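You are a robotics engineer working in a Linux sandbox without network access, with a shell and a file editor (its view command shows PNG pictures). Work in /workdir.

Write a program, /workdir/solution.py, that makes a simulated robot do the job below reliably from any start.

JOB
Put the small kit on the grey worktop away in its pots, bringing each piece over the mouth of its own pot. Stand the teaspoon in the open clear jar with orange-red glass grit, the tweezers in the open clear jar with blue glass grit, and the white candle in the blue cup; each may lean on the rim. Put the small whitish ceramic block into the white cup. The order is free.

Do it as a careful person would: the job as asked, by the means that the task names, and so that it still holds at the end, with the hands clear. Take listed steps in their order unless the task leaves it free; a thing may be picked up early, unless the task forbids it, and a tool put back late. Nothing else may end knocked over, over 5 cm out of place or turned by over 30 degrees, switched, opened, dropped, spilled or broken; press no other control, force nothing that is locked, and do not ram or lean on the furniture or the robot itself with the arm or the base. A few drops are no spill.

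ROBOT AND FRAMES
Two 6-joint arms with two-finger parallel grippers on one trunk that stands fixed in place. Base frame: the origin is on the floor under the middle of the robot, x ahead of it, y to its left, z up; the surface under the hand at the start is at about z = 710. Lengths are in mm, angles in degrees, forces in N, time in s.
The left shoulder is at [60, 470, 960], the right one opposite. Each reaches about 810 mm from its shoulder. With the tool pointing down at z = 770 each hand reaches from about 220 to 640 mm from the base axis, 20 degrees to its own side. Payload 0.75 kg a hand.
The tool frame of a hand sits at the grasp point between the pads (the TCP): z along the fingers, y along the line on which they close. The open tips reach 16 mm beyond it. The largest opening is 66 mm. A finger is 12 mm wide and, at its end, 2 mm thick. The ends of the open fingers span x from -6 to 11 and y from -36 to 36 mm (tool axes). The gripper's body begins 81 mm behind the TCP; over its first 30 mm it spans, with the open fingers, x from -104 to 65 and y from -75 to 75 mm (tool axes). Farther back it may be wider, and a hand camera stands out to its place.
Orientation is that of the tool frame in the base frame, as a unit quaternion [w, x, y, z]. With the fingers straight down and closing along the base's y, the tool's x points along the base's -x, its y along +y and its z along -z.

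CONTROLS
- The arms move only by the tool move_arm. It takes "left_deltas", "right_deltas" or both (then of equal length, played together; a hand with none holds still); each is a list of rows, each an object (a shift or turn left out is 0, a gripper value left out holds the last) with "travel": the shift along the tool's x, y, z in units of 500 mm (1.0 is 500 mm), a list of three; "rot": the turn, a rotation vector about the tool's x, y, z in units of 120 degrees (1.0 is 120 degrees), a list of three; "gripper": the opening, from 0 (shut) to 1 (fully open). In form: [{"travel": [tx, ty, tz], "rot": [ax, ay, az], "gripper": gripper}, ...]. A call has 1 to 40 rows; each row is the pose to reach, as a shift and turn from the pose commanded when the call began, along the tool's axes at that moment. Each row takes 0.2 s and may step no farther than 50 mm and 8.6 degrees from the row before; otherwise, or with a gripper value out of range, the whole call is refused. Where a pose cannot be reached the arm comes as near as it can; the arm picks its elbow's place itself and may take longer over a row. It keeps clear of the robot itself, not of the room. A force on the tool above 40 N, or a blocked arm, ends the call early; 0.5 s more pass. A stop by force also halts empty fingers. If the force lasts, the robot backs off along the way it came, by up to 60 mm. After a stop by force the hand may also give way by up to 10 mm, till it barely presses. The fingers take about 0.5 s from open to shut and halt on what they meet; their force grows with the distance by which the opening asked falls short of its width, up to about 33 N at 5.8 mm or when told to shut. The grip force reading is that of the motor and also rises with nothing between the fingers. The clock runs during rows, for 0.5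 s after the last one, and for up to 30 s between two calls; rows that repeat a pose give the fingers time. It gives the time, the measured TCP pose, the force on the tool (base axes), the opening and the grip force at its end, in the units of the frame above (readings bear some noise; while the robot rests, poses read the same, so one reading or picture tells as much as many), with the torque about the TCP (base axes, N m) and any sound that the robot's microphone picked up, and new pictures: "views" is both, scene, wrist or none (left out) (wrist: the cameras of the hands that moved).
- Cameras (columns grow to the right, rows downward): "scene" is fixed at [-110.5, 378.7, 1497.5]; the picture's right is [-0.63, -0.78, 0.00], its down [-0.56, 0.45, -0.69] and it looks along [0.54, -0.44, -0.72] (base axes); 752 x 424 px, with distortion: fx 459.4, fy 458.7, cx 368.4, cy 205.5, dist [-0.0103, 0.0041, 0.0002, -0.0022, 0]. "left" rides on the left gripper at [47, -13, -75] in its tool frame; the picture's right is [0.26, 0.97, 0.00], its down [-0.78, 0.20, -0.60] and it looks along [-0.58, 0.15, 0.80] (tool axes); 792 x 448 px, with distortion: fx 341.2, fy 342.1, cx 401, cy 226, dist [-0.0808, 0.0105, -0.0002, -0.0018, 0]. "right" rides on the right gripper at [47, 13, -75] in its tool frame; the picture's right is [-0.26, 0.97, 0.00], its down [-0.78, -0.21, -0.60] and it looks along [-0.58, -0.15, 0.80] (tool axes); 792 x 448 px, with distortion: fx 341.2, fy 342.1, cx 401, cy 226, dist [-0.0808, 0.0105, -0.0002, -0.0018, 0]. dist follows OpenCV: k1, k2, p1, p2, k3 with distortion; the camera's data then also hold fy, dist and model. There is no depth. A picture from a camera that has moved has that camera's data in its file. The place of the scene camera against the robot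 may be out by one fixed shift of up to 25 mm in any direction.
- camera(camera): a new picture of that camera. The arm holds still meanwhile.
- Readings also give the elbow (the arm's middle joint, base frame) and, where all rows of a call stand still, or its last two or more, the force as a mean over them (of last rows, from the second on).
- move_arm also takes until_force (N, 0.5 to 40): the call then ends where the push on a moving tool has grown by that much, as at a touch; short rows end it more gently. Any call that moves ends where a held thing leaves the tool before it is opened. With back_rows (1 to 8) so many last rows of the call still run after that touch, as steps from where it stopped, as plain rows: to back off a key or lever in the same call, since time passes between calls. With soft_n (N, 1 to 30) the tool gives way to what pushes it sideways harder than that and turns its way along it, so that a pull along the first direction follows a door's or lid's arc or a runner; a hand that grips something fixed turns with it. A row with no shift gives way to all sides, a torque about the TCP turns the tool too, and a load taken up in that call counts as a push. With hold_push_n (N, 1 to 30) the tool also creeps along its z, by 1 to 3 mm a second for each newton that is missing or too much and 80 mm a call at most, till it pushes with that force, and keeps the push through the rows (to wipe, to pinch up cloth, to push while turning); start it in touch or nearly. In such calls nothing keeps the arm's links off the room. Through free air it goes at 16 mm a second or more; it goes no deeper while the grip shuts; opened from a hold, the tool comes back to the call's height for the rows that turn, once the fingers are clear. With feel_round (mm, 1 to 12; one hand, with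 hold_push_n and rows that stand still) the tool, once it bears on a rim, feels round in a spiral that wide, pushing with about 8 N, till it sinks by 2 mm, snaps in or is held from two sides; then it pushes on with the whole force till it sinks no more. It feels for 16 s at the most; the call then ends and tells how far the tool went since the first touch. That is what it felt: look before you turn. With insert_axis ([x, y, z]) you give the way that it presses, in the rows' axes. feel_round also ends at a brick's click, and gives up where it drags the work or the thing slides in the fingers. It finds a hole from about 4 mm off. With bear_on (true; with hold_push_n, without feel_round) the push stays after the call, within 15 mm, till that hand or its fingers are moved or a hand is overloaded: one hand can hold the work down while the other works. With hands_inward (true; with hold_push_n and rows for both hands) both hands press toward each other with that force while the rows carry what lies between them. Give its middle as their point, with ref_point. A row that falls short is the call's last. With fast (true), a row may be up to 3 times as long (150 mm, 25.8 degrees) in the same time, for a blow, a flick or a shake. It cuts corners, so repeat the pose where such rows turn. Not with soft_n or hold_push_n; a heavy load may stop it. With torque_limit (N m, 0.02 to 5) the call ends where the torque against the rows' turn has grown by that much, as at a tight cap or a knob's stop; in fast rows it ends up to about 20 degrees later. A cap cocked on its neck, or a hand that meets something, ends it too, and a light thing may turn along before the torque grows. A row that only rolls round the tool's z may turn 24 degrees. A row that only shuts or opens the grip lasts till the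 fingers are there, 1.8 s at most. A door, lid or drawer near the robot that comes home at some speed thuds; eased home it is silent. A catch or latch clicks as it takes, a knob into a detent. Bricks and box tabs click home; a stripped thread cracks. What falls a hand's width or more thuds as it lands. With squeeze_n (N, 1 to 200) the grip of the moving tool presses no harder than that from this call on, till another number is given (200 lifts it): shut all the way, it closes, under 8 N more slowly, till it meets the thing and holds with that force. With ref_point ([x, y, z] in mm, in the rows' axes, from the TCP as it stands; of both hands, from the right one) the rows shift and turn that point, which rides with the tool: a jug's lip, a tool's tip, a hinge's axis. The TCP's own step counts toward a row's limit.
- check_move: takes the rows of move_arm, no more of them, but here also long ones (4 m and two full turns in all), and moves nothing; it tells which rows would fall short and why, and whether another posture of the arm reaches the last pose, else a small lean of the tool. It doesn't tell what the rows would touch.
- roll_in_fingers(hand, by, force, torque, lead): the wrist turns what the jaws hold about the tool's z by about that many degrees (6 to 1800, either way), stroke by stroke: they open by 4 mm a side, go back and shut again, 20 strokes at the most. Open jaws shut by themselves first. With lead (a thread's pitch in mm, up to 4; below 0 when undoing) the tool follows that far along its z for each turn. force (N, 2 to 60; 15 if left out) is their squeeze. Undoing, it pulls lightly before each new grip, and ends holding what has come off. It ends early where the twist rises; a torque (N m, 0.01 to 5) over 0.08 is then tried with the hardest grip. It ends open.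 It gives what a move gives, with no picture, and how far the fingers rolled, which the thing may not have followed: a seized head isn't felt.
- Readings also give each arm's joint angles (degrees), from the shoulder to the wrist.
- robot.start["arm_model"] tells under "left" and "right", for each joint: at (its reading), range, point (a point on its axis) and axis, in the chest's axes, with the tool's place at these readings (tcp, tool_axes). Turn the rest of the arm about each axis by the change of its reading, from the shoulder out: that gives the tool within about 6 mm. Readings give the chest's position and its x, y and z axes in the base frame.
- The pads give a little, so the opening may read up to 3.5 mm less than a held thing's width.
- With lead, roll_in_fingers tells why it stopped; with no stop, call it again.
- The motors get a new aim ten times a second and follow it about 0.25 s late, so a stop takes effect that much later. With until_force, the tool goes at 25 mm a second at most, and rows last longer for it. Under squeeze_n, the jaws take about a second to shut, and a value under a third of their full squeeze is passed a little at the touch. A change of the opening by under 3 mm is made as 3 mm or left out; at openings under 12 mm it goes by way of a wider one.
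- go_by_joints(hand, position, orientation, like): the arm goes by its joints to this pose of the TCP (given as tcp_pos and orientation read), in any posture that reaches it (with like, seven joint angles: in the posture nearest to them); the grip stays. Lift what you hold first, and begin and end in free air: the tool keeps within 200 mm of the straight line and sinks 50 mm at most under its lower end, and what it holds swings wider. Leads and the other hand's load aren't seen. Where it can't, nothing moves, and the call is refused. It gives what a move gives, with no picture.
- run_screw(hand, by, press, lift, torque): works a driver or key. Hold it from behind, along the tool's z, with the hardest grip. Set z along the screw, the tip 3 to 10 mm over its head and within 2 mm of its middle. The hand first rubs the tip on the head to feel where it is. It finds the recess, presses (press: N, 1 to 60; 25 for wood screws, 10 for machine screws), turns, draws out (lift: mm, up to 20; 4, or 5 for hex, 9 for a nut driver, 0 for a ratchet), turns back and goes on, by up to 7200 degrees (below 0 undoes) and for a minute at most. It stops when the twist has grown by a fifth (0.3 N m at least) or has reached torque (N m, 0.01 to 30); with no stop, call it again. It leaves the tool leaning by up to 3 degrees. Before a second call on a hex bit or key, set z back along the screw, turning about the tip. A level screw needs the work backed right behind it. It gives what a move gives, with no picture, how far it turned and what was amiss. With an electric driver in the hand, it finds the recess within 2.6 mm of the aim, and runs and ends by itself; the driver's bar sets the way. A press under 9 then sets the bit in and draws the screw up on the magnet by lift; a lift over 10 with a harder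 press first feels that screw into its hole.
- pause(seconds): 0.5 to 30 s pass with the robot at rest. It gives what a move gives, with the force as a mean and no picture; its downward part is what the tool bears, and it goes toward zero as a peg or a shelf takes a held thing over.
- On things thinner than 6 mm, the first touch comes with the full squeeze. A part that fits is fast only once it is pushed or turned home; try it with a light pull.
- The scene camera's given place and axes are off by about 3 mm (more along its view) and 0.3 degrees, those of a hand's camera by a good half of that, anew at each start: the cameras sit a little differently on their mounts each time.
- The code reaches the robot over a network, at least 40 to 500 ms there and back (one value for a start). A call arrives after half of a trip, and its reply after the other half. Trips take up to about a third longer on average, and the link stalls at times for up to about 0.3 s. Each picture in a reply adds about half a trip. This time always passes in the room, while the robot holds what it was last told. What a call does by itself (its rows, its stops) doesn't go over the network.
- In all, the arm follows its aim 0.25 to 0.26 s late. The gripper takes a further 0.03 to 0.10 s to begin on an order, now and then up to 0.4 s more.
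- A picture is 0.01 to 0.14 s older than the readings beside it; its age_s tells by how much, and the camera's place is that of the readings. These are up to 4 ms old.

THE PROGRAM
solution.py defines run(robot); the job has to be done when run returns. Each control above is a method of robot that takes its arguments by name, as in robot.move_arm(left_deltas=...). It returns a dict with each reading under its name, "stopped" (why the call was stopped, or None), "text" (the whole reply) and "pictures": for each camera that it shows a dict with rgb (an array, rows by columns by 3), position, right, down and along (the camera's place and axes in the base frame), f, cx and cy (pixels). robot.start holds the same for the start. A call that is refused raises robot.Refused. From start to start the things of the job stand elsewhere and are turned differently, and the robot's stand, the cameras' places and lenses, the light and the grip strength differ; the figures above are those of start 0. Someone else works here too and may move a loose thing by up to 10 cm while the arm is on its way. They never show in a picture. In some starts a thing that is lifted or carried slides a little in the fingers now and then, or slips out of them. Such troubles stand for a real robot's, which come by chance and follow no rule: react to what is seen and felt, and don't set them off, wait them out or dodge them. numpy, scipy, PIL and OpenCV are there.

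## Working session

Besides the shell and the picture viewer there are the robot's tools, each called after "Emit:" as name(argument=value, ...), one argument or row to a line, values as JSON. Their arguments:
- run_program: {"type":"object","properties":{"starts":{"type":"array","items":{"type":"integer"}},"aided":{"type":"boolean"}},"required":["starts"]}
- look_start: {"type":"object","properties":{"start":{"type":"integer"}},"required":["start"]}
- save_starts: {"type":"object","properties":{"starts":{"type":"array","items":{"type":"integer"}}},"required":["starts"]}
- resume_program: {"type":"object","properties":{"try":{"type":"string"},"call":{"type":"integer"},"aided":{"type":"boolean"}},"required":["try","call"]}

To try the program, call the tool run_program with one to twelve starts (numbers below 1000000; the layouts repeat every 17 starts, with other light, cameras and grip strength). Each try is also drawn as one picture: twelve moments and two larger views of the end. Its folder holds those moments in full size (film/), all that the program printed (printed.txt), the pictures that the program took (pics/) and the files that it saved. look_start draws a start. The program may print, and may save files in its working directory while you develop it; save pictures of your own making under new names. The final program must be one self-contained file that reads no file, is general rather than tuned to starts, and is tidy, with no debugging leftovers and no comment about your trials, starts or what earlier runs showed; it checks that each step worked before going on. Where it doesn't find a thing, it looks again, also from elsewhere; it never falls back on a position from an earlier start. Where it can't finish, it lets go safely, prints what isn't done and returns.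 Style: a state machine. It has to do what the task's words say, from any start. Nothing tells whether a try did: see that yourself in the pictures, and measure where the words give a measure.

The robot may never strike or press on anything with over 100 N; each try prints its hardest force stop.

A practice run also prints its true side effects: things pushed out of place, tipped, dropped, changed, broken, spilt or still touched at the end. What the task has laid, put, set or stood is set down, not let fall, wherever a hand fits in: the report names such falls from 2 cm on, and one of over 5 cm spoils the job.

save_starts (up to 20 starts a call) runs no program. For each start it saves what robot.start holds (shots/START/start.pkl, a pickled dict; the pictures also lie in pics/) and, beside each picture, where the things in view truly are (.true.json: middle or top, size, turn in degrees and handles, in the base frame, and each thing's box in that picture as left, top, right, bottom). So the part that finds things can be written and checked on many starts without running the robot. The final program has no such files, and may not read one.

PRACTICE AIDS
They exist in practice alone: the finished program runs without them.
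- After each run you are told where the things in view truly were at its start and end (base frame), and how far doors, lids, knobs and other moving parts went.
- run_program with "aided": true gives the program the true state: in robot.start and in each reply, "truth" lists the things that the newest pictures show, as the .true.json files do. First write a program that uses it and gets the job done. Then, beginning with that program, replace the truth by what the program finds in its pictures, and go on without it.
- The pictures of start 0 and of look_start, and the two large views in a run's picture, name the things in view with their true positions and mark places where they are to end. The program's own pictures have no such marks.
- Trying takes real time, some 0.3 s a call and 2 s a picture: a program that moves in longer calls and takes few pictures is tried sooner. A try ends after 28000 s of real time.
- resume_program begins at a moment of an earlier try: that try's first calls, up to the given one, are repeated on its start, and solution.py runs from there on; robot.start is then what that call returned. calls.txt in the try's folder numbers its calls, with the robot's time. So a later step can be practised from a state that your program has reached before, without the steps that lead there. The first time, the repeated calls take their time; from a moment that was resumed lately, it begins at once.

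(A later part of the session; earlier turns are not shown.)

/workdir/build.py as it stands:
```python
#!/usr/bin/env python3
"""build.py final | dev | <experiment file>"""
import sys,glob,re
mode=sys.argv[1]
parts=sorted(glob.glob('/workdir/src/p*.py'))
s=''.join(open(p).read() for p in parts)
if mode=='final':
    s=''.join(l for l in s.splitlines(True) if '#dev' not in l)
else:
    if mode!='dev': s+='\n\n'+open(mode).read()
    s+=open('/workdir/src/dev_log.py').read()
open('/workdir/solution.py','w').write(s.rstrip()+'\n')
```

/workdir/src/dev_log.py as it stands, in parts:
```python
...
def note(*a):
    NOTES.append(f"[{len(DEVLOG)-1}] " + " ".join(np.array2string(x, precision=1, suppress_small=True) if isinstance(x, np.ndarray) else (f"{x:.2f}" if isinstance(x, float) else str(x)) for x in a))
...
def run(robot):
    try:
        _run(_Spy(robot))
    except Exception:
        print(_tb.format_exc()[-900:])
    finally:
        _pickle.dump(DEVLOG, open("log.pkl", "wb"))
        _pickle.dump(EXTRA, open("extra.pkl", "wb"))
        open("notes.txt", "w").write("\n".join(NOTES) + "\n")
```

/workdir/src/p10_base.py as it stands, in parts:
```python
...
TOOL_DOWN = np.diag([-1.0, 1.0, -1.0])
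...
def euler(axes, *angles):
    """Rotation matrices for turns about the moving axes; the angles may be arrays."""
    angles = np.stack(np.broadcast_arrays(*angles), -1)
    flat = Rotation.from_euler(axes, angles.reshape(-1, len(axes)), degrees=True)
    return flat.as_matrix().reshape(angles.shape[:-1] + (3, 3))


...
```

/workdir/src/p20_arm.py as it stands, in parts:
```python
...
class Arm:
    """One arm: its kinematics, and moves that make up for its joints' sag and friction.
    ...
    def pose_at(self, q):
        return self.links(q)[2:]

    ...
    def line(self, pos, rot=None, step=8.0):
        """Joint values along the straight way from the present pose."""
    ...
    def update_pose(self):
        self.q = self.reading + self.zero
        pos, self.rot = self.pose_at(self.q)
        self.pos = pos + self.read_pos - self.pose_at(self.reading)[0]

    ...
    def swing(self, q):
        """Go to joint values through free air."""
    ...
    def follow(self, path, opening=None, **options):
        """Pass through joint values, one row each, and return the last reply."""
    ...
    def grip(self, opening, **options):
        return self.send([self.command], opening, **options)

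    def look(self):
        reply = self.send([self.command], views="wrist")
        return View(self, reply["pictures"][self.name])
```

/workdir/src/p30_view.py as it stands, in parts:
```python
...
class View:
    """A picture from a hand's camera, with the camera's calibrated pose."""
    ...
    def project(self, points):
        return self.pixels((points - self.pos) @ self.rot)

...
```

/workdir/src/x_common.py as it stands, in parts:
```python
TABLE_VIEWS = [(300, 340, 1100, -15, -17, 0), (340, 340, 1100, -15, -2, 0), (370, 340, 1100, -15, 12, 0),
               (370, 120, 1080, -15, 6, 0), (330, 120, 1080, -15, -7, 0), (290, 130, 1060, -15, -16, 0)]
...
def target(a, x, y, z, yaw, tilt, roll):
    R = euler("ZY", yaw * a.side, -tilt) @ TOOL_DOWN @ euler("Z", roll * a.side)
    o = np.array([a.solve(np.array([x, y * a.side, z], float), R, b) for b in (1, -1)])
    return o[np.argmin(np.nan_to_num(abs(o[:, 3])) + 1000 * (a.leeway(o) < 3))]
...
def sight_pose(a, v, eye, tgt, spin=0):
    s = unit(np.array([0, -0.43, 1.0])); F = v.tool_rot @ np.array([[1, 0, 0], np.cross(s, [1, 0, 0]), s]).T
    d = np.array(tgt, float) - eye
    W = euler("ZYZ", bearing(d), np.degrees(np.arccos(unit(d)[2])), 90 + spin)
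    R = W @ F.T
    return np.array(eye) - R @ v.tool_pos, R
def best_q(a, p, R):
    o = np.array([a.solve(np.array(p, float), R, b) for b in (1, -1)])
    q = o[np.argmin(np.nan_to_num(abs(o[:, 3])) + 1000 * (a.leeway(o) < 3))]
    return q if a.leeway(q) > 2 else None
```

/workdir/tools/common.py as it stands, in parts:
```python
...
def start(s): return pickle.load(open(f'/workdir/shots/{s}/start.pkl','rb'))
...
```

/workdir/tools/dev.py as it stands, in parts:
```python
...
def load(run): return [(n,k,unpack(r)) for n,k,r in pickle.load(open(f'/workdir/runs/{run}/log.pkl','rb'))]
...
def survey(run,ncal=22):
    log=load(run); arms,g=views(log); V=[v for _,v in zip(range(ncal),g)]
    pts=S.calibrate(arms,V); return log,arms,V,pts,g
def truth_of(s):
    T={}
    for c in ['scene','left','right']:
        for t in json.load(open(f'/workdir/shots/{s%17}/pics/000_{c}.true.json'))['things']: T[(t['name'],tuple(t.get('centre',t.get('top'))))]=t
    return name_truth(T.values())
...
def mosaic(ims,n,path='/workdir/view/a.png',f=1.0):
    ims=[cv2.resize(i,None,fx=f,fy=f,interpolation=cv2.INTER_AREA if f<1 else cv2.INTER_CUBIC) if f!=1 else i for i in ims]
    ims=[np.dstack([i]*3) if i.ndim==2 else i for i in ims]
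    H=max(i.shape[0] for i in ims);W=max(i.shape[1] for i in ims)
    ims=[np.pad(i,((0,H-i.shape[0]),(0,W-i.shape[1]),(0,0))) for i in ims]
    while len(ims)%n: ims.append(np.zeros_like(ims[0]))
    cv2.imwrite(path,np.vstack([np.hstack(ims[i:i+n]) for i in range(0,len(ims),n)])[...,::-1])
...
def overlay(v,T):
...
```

```bash
cd /workdir; sed -i 's/print(_tb.format_exc()\[-900:\])/note(_tb.format_exc()); print("EXC", _tb.format_exc()[-200:])/' src/dev_log.py; cat runs/005_start0/notes.txt | cut -c1-330 | tail -16; cat > /tmp/a.py <<'E'
import sys; sys.path.insert(0,'/workdir/tools')
from dev import *
log,arms,V,pts,g=survey('005_start0',28); T=truth_of(0)
print(np.percentile(pts[pts[:,2]>850,0],[1,5,20,50]))
mosaic([overlay(v,T) for v in V[2:15]+V[17:20]],4,f=0.5)
E
python3 /tmp/a.py
```

```text
[57] cal 201 [array([ 0.29,  0.53, -0.85, -2.41,  1.85, -2.35]), array([ 0.67, -0.33,  0.8 , -0.74, -2.83,  1.69])] [array([-0.06, -0.19,  0.  ,  1.33,  0.73, -2.23]), array([-0.09, -0.08,  0.  , -0.61,  0.62, -0.89])]
[59] (0, 0, -20) [-0.4 -0.1 -0.5] [ 0.6 -0.2  1.2  0.1 -0.   0.4] [-0.4 -0.1 -0.5]
[60] (5, 0, 0) [-0.3 -0.2  0.5] [ 0.  -0.9 -1.   0.   2.   0. ] [-0.3 -0.2  0.5]
[65] (0, 5, 0) [ 1.1 -0.3  0.7] [-1.2  0.3 -2.3 -0.1  3.  -2.1] [1.  0.5 1.4]
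[70] (0, 0, 3) [1.2 1.  0.4] [ 0.6  3.7 -5.3 -1.   3.6  0.6] [ 0.2 -0.3 -0.3]
[75] (-3, -3, 0) [-0.2 -1.8 -1.1] [-2.5  0.6  2.4  1.   0.1 -2.5] [ 0.5 -0.3 -0.1]
[77] (0, 0, 40) [1.3 0.7 0.6] [-0.5  2.  -4.3 -0.   2.4 -0.4] [ 0.2  0.  -0.2]
[82] (0, 0, -40) [-1.5 -0.8  0.3] [ 0.6 -1.5  1.7 -1.   1.8 -0.4] [2.1 1.6 0.4]
[83] (30, 0, 0) [0.7 0.3 0.2] [-0.1  0.  -0.6 -0.8 -0.4 -1.2] [0.7 0.3 0.2]
[84] (2, 0, 0) [0.4 0.7 0.2] [ 0.4  0.9 -1.5  0.   1.6  0.4] [0.4 0.7 0.2]
[87] (0, 0, -2) [1.6 0.4 0.8] [-0.1 -0.5 -2.2 -1.  -0.3 -1.2] [ 0.2 -0.5  0.2]
[92] (0, -2, 0) [ 0.  -1.1 -0.8] [-1.7 -0.2  1.8  1.  -1.5 -2.7] [-0.5  0.1 -0.2]
[94] spin 180 [  31.1   31.4  117.5  -57.5  -84.7 -168.6]
[94] REFUSED go_by_joints it found no way there; nothing moved
[651.1 654.1 660.6 669. ]
```

View /workdir/view/a.png

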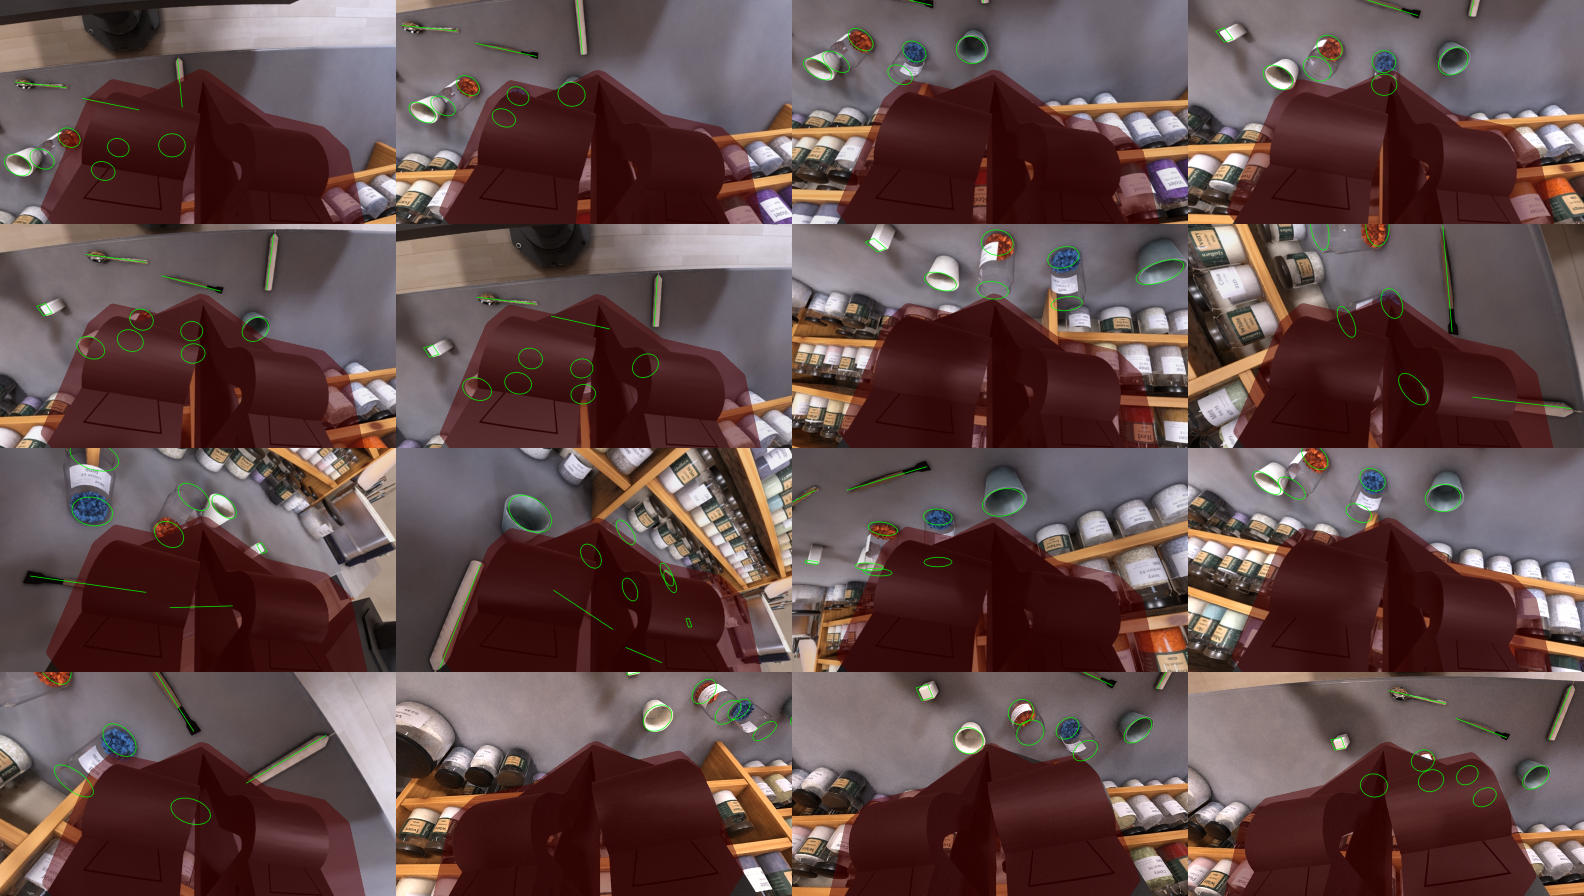

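```bash
cd /workdir; cat >> src/x_common.py <<'E'
CAL0 = [([0.29, 0.53, -0.85, -2.41, 1.85, -2.35], [-0.06, -0.19, 0., 1.33, 0.73, -2.23]), ([0.67, -0.33, 0.8, -0.74, -2.83, 1.69], [-0.09, -0.08, 0., -0.61, 0.62, -0.89])]
def quick(robot, cal=CAL0):
    arms = [Arm(robot, h) for h in ("left", "right")]
    for a, (z, m) in zip(arms, cal):
        a.zero, a.mount = np.array(z), np.array(m); a.update_pose()
    views = [View(a, robot.start["pictures"][a.name]) for a in arms]
    for a in arms[::-1]: a.swing(target(a, *TABLE_VIEWS[0]))
    return arms, views
E
cat src/x_common.py > /tmp/x.py; cat >> /tmp/x.py <<'E'
def run(robot):
    arms, views = quick(robot)
    L, R = arms
    R.swing(best_q(R, [370, -120, 900], TOOL_DOWN)); R.grip(20)
    for eye in ([370, 170, 1000.], [350, 200, 1020.],[330, 220, 1060.]):
      for sp in (0, 90, -90, 180):
        q = best_q(L, *sight_pose(L, views[0], np.array(eye), [370, -120, 960], sp))
        if q is None: continue
        try: L.swing(q); note('ok', eye, sp, q); break
        except Trouble: q = None
      if q is not None: break
    for yaw in (0, 90, -90):
        R.swing(best_q(R, [370, -120, 900], euler("Z", yaw) @ TOOL_DOWN)); note('shape', yaw); L.look()
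    L.swing(target(L, *TABLE_VIEWS[0]))
    for yaw in (0, 90, 180):
        for z in (726, 760, 800, 840):
            q = best_q(R, [400, -300, 900], euler("Z", yaw) @ TOOL_DOWN)
            if z == 726: R.swing(q)
            o, ax = R.pose_at(R.command)
            rows = [{"travel": ((np.array([x, -300, z]) - o) @ ax / 500).tolist()} for x in (400, 100)]
            note('plate', yaw, z, robot.check_move(right_deltas=rows)["text"][:150])
    R.swing(target(R, *TABLE_VIEWS[0]))
    T = {t["name"]: t for t in robot.start["truth"]}
    for a, name in ((L, "tweezers"), (R, "teaspoon")):
        c = np.array(T[name]["centre"]); yaw = T[name]["yaw"]
        for eye in (c + [0, 0, 170], c + [-50, 0, 220]) + ((np.array([260, 160, 830.]),) if a is L else (np.array([450, -130, 930.]),)):
            sp = 0
            if eye[0] == c[0]:
                Rr = euler("Z", yaw + 90) @ euler("Y", 10) @ TOOL_DOWN
                p = eye - Rr @ views[0].tool_pos
            else: p, Rr = sight_pose(a, views[arms.index(a)], eye, c, sp)
            q = best_q(a, p, Rr)
            note(name, eye, p, q)
            if q is None or p[2] < 780: continue
            try:
                a.swing(best_q(a, p + [0, 0, 100], Rr)); a.follow(a.line(p, Rr, 25)); a.look(); a.follow(a.line(p + [0, 0, 100], Rr, 25))
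            except Exception as e: note(e)
        a.swing(target(a, *TABLE_VIEWS[0]))
E
./build.py /tmp/x.py
```

```text
(no output)
```

Emit:
run_program(
  starts=[0],
  aided=true,
)

```text
start 0: the program ran to its end; ended at 75 s after 54 calls; force stops 0; side effects: none; picture: runs/006_start0/film.png
truly, at the start (base frame, mm): teaspoon middle [320.0, -46.0, 717.0], turned -102.0 degrees; jar use orange top [486.0, -21.0, 714.0], turned -41.0 degrees; tweezers middle [394.0, 130.0, 711.0], turned -108.0 degrees; jar use blue top [535.0, 119.0, 714.0], turned 84.0 degrees; spare candle middle [353.0, 330.0, 719.0], turned -90.0 degrees; cup top [514.0, 292.0, 714.0], turned 98.0 degrees; tall kiln post middle [416.0, -239.0, 735.0], turned -169.0 degrees; mixing cup middle [533.0, -159.0, 738.0], turned 73.0 degrees; frit jar middle [486.0, -21.0, 767.0], turned -41.0 degrees; frit stock jar middle [699.0, 310.0, 1065.0], turned -84.0 degrees; frit stock jar middle [704.0, 229.0, 1065.0], turned -82.0 degrees; jar lid middle [700.0, 239.0, 968.0], turned -109.0 degrees; jar lid middle [699.0, 310.0, 1117.0], turned -84.0 degrees; jar lid middle [701.0, 318.0, 968.0], turned -98.0 degrees; frit stock jar middle [693.0, 154.0, 1065.0], turned -104.0 degrees; jar lid middle [704.0, 229.0, 1117.0], turned -82.0 degrees
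truly, at the end (base frame, mm): teaspoon middle [320.0, -46.0, 717.0], turned -102.0 degrees; jar use orange top [486.0, -21.0, 714.0], turned -41.0 degrees; tweezers middle [394.0, 130.0, 711.0], turned -108.0 degrees; jar use blue top [535.0, 119.0, 714.0], turned 84.0 degrees; spare candle middle [353.0, 330.0, 719.0], turned -90.0 degrees; cup top [514.0, 292.0, 714.0], turned 98.0 degrees; tall kiln post middle [416.0, -239.0, 735.0], turned -169.0 degrees; mixing cup middle [533.0, -159.0, 738.0], turned 73.0 degrees; jar lid middle [701.0, 397.0, 1117.0], turned -89.0 degrees; frit stock jar middle [701.0, 397.0, 1065.0], turned -89.0 degrees; frit stock jar middle [700.0, 324.0, 1213.0], turned -88.0 degrees; powder stock jar middle [704.0, -333.0, 1137.0], turned -108.0 degrees; jar lid middle [693.0, -293.0, 1012.0], turned -86.0 degrees; powder stock jar middle [701.0, -259.0, 1137.0], turned -105.0 degrees; powder stock jar middle [704.0, -413.0, 1137.0], turned -111.0 degrees; frit stock jar middle [700.0, 411.0, 1213.0], turned -103.0 degrees
truly, parts that move: tweezers arm turns from 0 (shut) to 4 (open) degrees: -0 at the start, -0 to -0 on the way, -0 at the end
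```

```bash
cd /workdir; cat runs/006_start0/notes.txt | cut -c1-200; cat > /tmp/a.py <<'E'
import sys; sys.path.insert(0,'/workdir/tools')
from dev import *
log=load('006_start0'); arms,g=views(log); T=truth_of(0)
CAL0 = [([0.29, 0.53, -0.85, -2.41, 1.85, -2.35], [-0.06, -0.19, 0., 1.33, 0.73, -2.23]), ([0.67, -0.33, 0.8, -0.74, -2.83, 1.69], [-0.09, -0.08, 0., -0.61, 0.62, -0.89])]
for a,(z,m) in zip(arms,CAL0): a.zero,a.mount=np.array(z),np.array(m)
ims=[];ims2=[]
for k,v in enumerate(g):
    if k<2: continue
    if k<5:
        R=arms[1]
        # rectify on the tool plane that faces the camera
        c=(v.pos-R.pos)@R.rot; ax=0 if abs(c[1])>abs(c[0]) else 1
        u,w=np.meshgrid(np.arange(-130,130,.5),np.arange(-240,30,.5)); P=np.zeros(u.shape+(3,)); P[...,ax]=u; P[...,2]=w
        px=v.project(P@R.rot.T+R.pos).astype(np.float32); im=cv2.remap(v.rgb,px[...,0],px[...,1],cv2.INTER_CUBIC)
        im=((im/255.)**.5*255).astype(np.uint8)
        for t in range(-120,130,20): im[:,int((t+130)*2)][::4]=(0,255,0) if t else (255,0,0)
        for t in range(-240,30,20): im[int((t+240)*2)][::4]=(0,255,0) if t else (255,0,0)
        print(ax,c); ims.append(im)
    else: ims2.append(v.rgb[:260])
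mosaic(ims,3); mosaic(ims2,2,'/workdir/view/b.png')
E
python3 /tmp/a.py
```

```text
[5] ok [370, 170, 1000.0] 0 [  33.    10.2  110.7   86.4   51.5 -128.3]
[6] shape 0
[8] shape 90
[10] shape -90
[14] plate 0 726 right hand would fall short: row 2 (row 2: the arm would meet the robot's body; short by 143.0 mm and 0.0 degrees; no clear posture reaches the last p
[15] plate 0 760 right hand would fall short: row 2 (row 2: the arm would meet the robot's body; short by 138.0 mm and 0.0 degrees; no clear posture reaches the last p
[16] plate 0 800 right hand would fall short: row 2 (row 2: the arm would meet the robot's body; short by 98.0 mm and 0.0 degrees; no clear posture reaches the last po
[17] plate 0 840 right hand would fall short: row 2 (row 2: the arm would meet the robot's body; short by 90.0 mm and 0.0 degrees; no clear posture reaches the last po
[19] plate 90 726 right hand would fall short: row 2 (row 2: the arm would meet the robot's body; short by 152.0 mm and 0.0 degrees; no clear posture reaches the last p
[20] plate 90 760 right hand would fall short: row 2 (row 2: the arm would meet the robot's body; short by 150.0 mm and 0.0 degrees; no clear posture reaches the last p
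[21] plate 90 800 right hand would fall short: row 2 (row 2: the arm would meet the robot's body; short by 112.0 mm and 0.0 degrees; no clear posture reaches the last p
[22] plate 90 840 right hand would fall short: row 2 (row 2: the arm would meet the robot's body; short by 95.0 mm and 0.0 degrees; no clear posture reaches the last po
[24] plate 180 726 right hand would fall short: row 2 (row 2: the arm would meet the robot's body; short by 182.0 mm and 0.0 degrees; no clear posture reaches the last p
[25] plate 180 760 right hand would fall short: row 2 (row 2: the arm would meet the robot's body; short by 105.0 mm and 0.0 degrees; no clear posture reaches the last p
[26] plate 180 800 right hand would fall short: row 2 (row 2: the arm would meet the robot's body; short by 99.0 mm and 0.0 degrees; no clear posture reaches the last po
[27] plate 180 840 right hand would fall short: row 2 (row 2: the arm would meet the robot's body; short by 85.0 mm and 0.0 degrees; no clear posture reaches the last po
[28] tweezers [394. 130. 881.] [429.2 131.5 799.2] [41.  47.  67.7  4.  74.6 21.6]
[32] tweezers [344. 130. 931.] [391.5 129.9 855.7] [45.6 31.2 84.6  0.4 64.7 30.4]
[36] tweezers [260. 160. 830.] [340.9 141.8 797.4] [ 61.1  24.4 121.6 -73.1  27.2  98.8]
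[41] teaspoon [320. -46. 887.] [354.8 -40.9 805.2] [52.1 46.9 66.6  9.5 71.2 60.6]
[45] teaspoon [270. -46. 937.] [318.4 -45.2 861.7] [58.5 34.6 77.3  0.5 68.3 43.5]
[49] teaspoon [ 450. -130.  930.] [387.2 -90.4 879.8] [  40.8   38.4   69.9   22.1   79.4 -126.8]
0 [ -1.4 292.3 -99.4]
1 [-291.7   -1.8  -95.8]
1 [ 292.1    0.7 -100. ]
```

View /workdir/view/a.png

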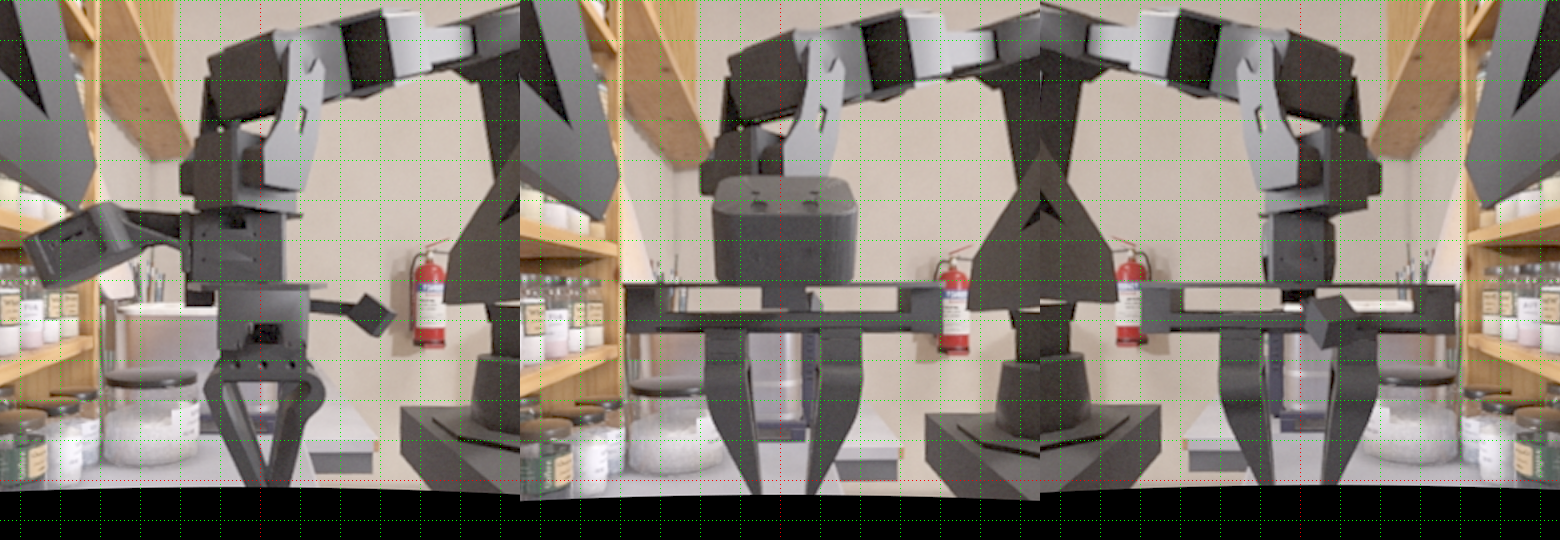

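View /workdir/view/b.png

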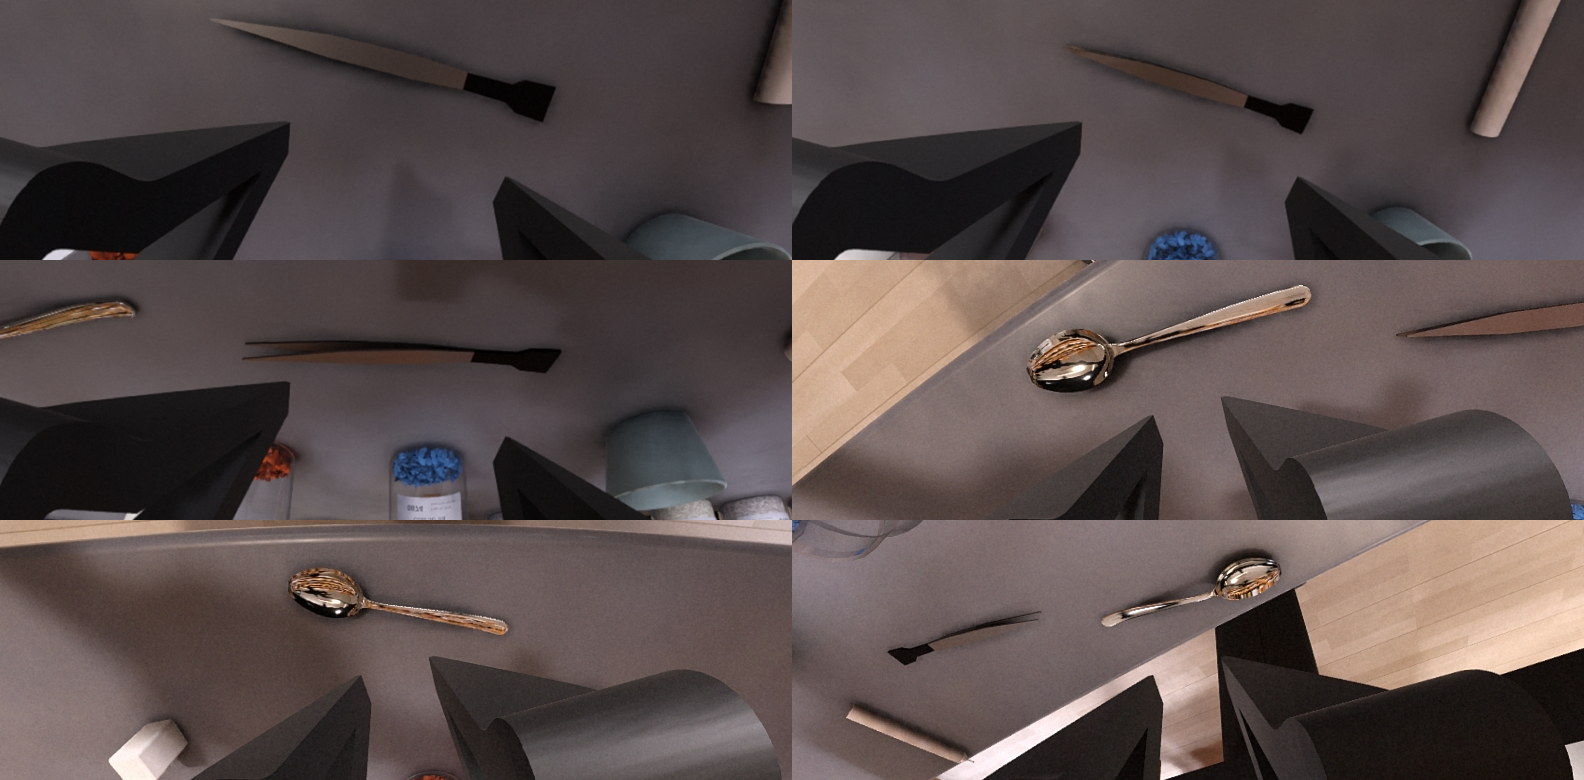

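```bash
cd /workdir && ls -la . src tools runs && cat build.py && cat src/p10_base.py src/p20_arm.py
```

```text
.:
total 72
drwxr-xr-x  9 agent agent  4096 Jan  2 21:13 .
drwxr-xr-x 22 root  root   4096 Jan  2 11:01 ..
-rwxr-xr-x  1 agent agent   431 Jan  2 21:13 build.py
drwxr-xr-x  2 agent agent  4096 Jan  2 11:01 pics
drwxr-xr-x  9 agent agent  4096 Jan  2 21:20 runs
drwxr-xr-x 19 agent agent  4096 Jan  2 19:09 shots
-rw-r--r--  1 agent agent 25265 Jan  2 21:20 solution.py
drwxr-xr-x  2 agent agent  4096 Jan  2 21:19 src
drwxr-xr-x  3 agent agent  4096 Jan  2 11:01 start0
drwxr-xr-x  2 agent agent  4096 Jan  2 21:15 tools
drwxr-xr-x  2 agent agent  4096 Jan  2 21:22 view

runs:
total 36
drwxr-xr-x 9 agent agent 4096 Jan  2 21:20 .
drwxr-xr-x 9 agent agent 4096 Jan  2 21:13 ..
drwxr-xr-x 4 agent agent 4096 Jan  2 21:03 002_start0
drwxr-xr-x 4 agent agent 4096 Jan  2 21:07 003_start0
drwxr-xr-x 4 agent agent 4096 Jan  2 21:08 003_start1
drwxr-xr-x 4 agent agent 4096 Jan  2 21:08 003_start3
drwxr-xr-x 4 agent agent 4096 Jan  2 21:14 004_start7
drwxr-xr-x 4 agent agent 4096 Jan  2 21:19 005_start0
drwxr-xr-x 4 agent agent 4096 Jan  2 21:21 006_start0

src:
total 48
drwxr-xr-x 2 agent agent 4096 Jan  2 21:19 .
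drwxr-xr-x 9 agent agent 4096 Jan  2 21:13 ..
-rw-r--r-- 1 agent agent 1542 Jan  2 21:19 dev_log.py
-rw-r--r-- 1 agent agent 2126 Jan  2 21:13 p10_base.py
-rw-r--r-- 1 agent agent 8283 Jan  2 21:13 p20_arm.py
-rw-r--r-- 1 agent agent 8940 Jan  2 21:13 p30_view.py
-rw-r--r-- 1 agent agent 2374 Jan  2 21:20 x_common.py
-rw-r--r-- 1 agent agent 1561 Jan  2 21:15 x_survey.py

tools:
total 36
drwxr-xr-x 2 agent agent 4096 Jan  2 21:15 .
drwxr-xr-x 9 agent agent 4096 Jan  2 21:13 ..
-rw-r--r-- 1 agent agent 1138 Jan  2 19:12 common.py
-rw-r--r-- 1 agent agent 3298 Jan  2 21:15 dev.py
-rw-r--r-- 1 agent agent 1248 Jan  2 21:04 kin.py
-rw-r--r-- 1 agent agent 5277 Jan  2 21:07 sfm.py
-rw-r--r-- 1 agent agent  826 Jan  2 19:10 summ.py
-rw-r--r-- 1 agent agent 1923 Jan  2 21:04 truepose.py
#!/usr/bin/env python3
"""build.py final | dev | <experiment file>"""
import sys,glob,re
mode=sys.argv[1]
parts=sorted(glob.glob('/workdir/src/p*.py'))
s=''.join(open(p).read() for p in parts)
if mode=='final':
    s=''.join(l for l in s.splitlines(True) if '#dev' not in l)
else:
    if mode!='dev': s+='\n\n'+open(mode).read()
    s+=open('/workdir/src/dev_log.py').read()
open('/workdir/solution.py','w').write(s.rstrip()+'\n')
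"""Put the small kit on the worktop away in its pots.

The arms first photograph the bench and work out the zero errors of their joints from the
pictures. Then each piece is found, gripped, turned upright, checked over its pot with the
other hand's camera, lowered to the pot's floor and let go.

Lengths are in mm and angles in degrees. Poses are true poses in the base frame.
"""
import itertools
from dataclasses import dataclass

import cv2
import numpy as np
from scipy import ndimage
from scipy.spatial.transform import Rotation

TABLE_Z = 710.0
FULL_OPENING = 66.0
TIP_REACH = 16.0
UP = np.array([0.0, 0.0, 1.0])
TOOL_DOWN = np.diag([-1.0, 1.0, -1.0])


class Trouble(Exception):
    """A step did not work out."""


# ------------------------------------------------------------------ geometry

def norm(v):
    return np.linalg.norm(v, axis=-1)


def unit(v):
    return v / np.maximum(norm(v), 1e-9)[..., None]


def euler(axes, *angles):
    """Rotation matrices for turns about the moving axes; the angles may be arrays."""
    angles = np.stack(np.broadcast_arrays(*angles), -1)
    flat = Rotation.from_euler(axes, angles.reshape(-1, len(axes)), degrees=True)
    return flat.as_matrix().reshape(angles.shape[:-1] + (3, 3))


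def turn_matrix(rotvec):
    return Rotation.from_rotvec(rotvec, degrees=True).as_matrix()


def turn_vector(matrix):
    return Rotation.from_matrix(matrix).as_rotvec(degrees=True)


def wrap(angle, period=360.0):
    return (angle + period / 2) % period - period / 2


def heading(angle):
    """The level unit vector at this angle from the base's x."""
    a = np.radians(angle)
    return np.stack([np.cos(a), np.sin(a), 0 * a], -1)


def bearing(v):
    return np.degrees(np.arctan2(v[..., 1], v[..., 0]))


def ring(centre, radius, count=24):
    return centre + radius * heading(np.arange(count) * 360.0 / count)


def grid(*axes):
    return np.array(list(itertools.product(*axes)), float)


def carried(points, pos, rot):
    """Points given in a tool's frame, in the base frame; pos and rot may be stacks."""
    return pos[..., None, :] + points @ np.swapaxes(rot, -1, -2)


# ------------------------------------------------------------------ the arms

class Arm:
    """One arm: its kinematics, and moves that make up for its joints' sag and friction.

    Joint values are true angles, that is the readings plus the calibrated zero errors.
    """

    JOINTS = [0, 1, 3, 4, 5, 6]
    ROW_MM, ROW_DEG, ROWS = 40.0, 7.0, 40

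    def __init__(self, robot, name):
        self.robot, self.name = robot, name
        model, chest = robot.start["arm_model"][name], robot.start["chest position"]
        points = np.array(model["point"])[self.JOINTS] + chest
        self.shoulder = points[1]
        self.side = np.sign(self.shoulder[1])
        self.spin = np.sign(model["axis"][0][2])
        self.upper, self.fore = norm(points[2] - points[1]), norm(points[4] - points[2])
        self.hand = norm(np.array(model["tcp"]) + chest - points[4])
        outward = (points[2] - points[1]) @ heading(self.spin * model["at"][0])
        self.crank = np.degrees(np.arcsin(outward / self.upper)) - model["at"][1]
        self.limits = np.array(model["range"])[self.JOINTS]
        self.zero = np.zeros(6)
        self.mount = np.zeros(6)
        self.command = None
        self.read(robot.start)

    # kinematics

    def links(self, q):
        """Elbow, wrist, TCP and tool orientation for joint values of shape (..., 6)."""
        a, b, c, d, e, f = np.moveaxis(np.asarray(q, float), -1, 0)
        elbow = self.shoulder + self.upper * euler("ZY", self.spin * a, b + self.crank)[..., 2]
        forearm = euler("ZY", self.spin * a, b + c)
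        wrist = elbow + self.fore * forearm[..., 2]
        rot = forearm @ euler("ZYZ", self.spin * d, e, self.spin * f)
        return elbow, wrist, wrist + self.hand * rot[..., 2], rot

    def pose_at(self, q):
        return self.links(q)[2:]

    def solve(self, pos, rot, branch):
        """Joint values for tool poses, wrist bent to the side `branch`; NaN out of reach."""
        reach = pos - self.hand * rot[..., 2] - self.shoulder
        span = norm(reach)
        with np.errstate(invalid="ignore"):
            lift = np.arccos((self.upper ** 2 + span ** 2 - self.fore ** 2) / (2 * self.upper * span))
            drop = np.arccos((self.fore ** 2 + span ** 2 - self.upper ** 2) / (2 * self.fore * span))
        slope = np.arccos(reach[..., 2] / span)
        b = np.degrees(slope - lift) - self.crank
        pitch = np.degrees(slope + drop)
        m = np.swapaxes(euler("ZY", bearing(reach), np.nan_to_num(pitch)), -1, -2) @ rot
        d = np.degrees(np.arctan2(branch * m[..., 1, 2], branch * m[..., 0, 2]))
        e = branch * np.degrees(np.arccos(np.clip(m[..., 2, 2], -1, 1)))
        f = np.degrees(np.arctan2(branch * m[..., 2, 1], -branch * m[..., 2, 0]))
        return np.stack([self.spin * bearing(reach), b, pitch - b,
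                         self.spin * d, e, self.spin * f], -1)

    def solve_near(self, pos, rot, q):
        options = np.array([self.solve(pos, rot, branch) for branch in (1, -1)])
        return options[np.argmin(np.nan_to_num(norm(options - q), nan=1e9))]

    def leeway(self, q):
        """Degrees left to the nearest joint stop; negative out of reach."""
        reading = q - self.zero
        left = np.minimum(reading - self.limits[:, 0], self.limits[:, 1] - reading)
        return np.nan_to_num(left.min(-1), nan=-99.0)

    def line(self, pos, rot=None, step=8.0):
        """Joint values along the straight way from the present pose."""
        rot = self.rot if rot is None else rot
        turn = turn_vector(rot @ self.rot.T)
        count = int(max(norm(pos - self.pos) / step, 3 * norm(turn) / step)) + 1
        path = [self.q]
        for t in np.linspace(0, 1, count + 1)[1:]:
            path.append(self.solve_near(self.pos + t * (pos - self.pos),
                                        turn_matrix(t * turn) @ self.rot, path[-1]))
        path = np.array(path[1:])
        if self.leeway(path).min() < 0:
            raise Trouble(f"the {self.name} hand can't reach along that line")
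        return path

    # readings and moves

    def read(self, reply):
        self.reading = np.array(reply[self.name + "_joint angles"])[self.JOINTS]
        self.opening = reply[self.name + "_gripper_width"]
        self.read_pos = np.array(reply[self.name + "_tcp_pos"])
        self.update_pose()

    def update_pose(self):
        self.q = self.reading + self.zero
        pos, self.rot = self.pose_at(self.q)
        self.pos = pos + self.read_pos - self.pose_at(self.reading)[0]

    def slack(self, q):
        """How far each joint sags from its command, and half the width of its friction band."""
        elbow, wrist, tcp, _ = self.links(q)
        out = heading(self.spin * q[0])
        upper, fore, hand = (np.array([elbow - self.shoulder, wrist - elbow, tcp - wrist]) @ out) / 300
        shoulder = 0.09 + 0.94 * upper + 0.72 * fore + 0.1 * hand
        sag = np.array([0, shoulder, 0.11 + 0.2 * fore + 0.17 * hand, 0,
                        0.38 * hand * np.cos(np.radians(q[3])), 0])
        return sag, np.array([0.19, 0.7 + 0.33 * abs(shoulder), 0.56, 0.3, 0.3, 0.3])

    def aim(self, q, previous, command):
        """The command that brings each joint from `previous` to `q`."""
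        sag, band = self.slack(q)
        middle = q - self.zero - sag
        step = q - previous
        return np.where(abs(step) > 0.04, middle + band * np.sign(step),
                        np.clip(command, middle - band, middle + band))

    def swing(self, q):
        """Go to joint values through free air."""
        command = self.aim(q, self.q, q - self.zero)
        pos, rot = self.pose_at(command)
        x, y, z, w = Rotation.from_matrix(rot).as_quat()
        try:
            reply = self.robot.go_by_joints(hand=self.name, position=pos.tolist(), orientation=[w, x, y, z],
                                            like=np.insert(command, 2, 0.0).tolist())
        except self.robot.Refused as refusal:
            raise Trouble(f"the {self.name} arm refused a move: {refusal}")
        self.command = command
        self.finish(reply)

    def follow(self, path, opening=None, **options):
        """Pass through joint values, one row each, and return the last reply."""
        commands, previous = [self.command], self.q
        for q in path:
            command = self.aim(q, previous, commands[-1])
            (p0, r0), (p1, r1) = self.pose_at(commands[-1]), self.pose_at(command)
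            count = int(max(norm(p1 - p0) / self.ROW_MM, norm(turn_vector(r0.T @ r1)) / self.ROW_DEG)) + 1
            commands.extend(np.linspace(commands[-1], command, count + 1)[1:])
            previous = q
        commands = commands[1:]
        while True:
            reply = self.send(commands[:self.ROWS], opening, **options)
            commands = commands[self.ROWS:]
            if not commands or reply["stopped"]:
                return reply

    def send(self, commands, opening=None, **options):
        origin, axes = self.pose_at(self.command)
        rows = []
        for pos, rot in zip(*self.pose_at(np.array(commands))):
            rows.append({"travel": ((pos - origin) @ axes / 500).tolist(),
                         "rot": (turn_vector(axes.T @ rot) / 120).tolist()})
            if opening is not None:
                rows[-1]["gripper"] = float(np.clip(opening / FULL_OPENING, 0, 1))
        reply = self.robot.move_arm(**{self.name + "_deltas": rows}, **options)
        self.command = commands[-1]
        self.finish(reply)
        return reply

    def finish(self, reply):
        """Take in a reply. After a stop, the robot commands the pose at which it stands."""
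        self.read(reply)
        if reply["stopped"]:
            self.command = self.reading.copy()

    def settle(self, pos, rot, within=1.5):
        """Trim the pose till the TCP is where it should be."""
        for _ in range(4):
            if norm(pos - self.pos) < within and norm(turn_vector(rot @ self.rot.T)) < 1.5:
                break
            self.follow(self.line(pos, rot))

    def grip(self, opening, **options):
        return self.send([self.command], opening, **options)

    def look(self):
        reply = self.send([self.command], views="wrist")
        return View(self, reply["pictures"][self.name])
```

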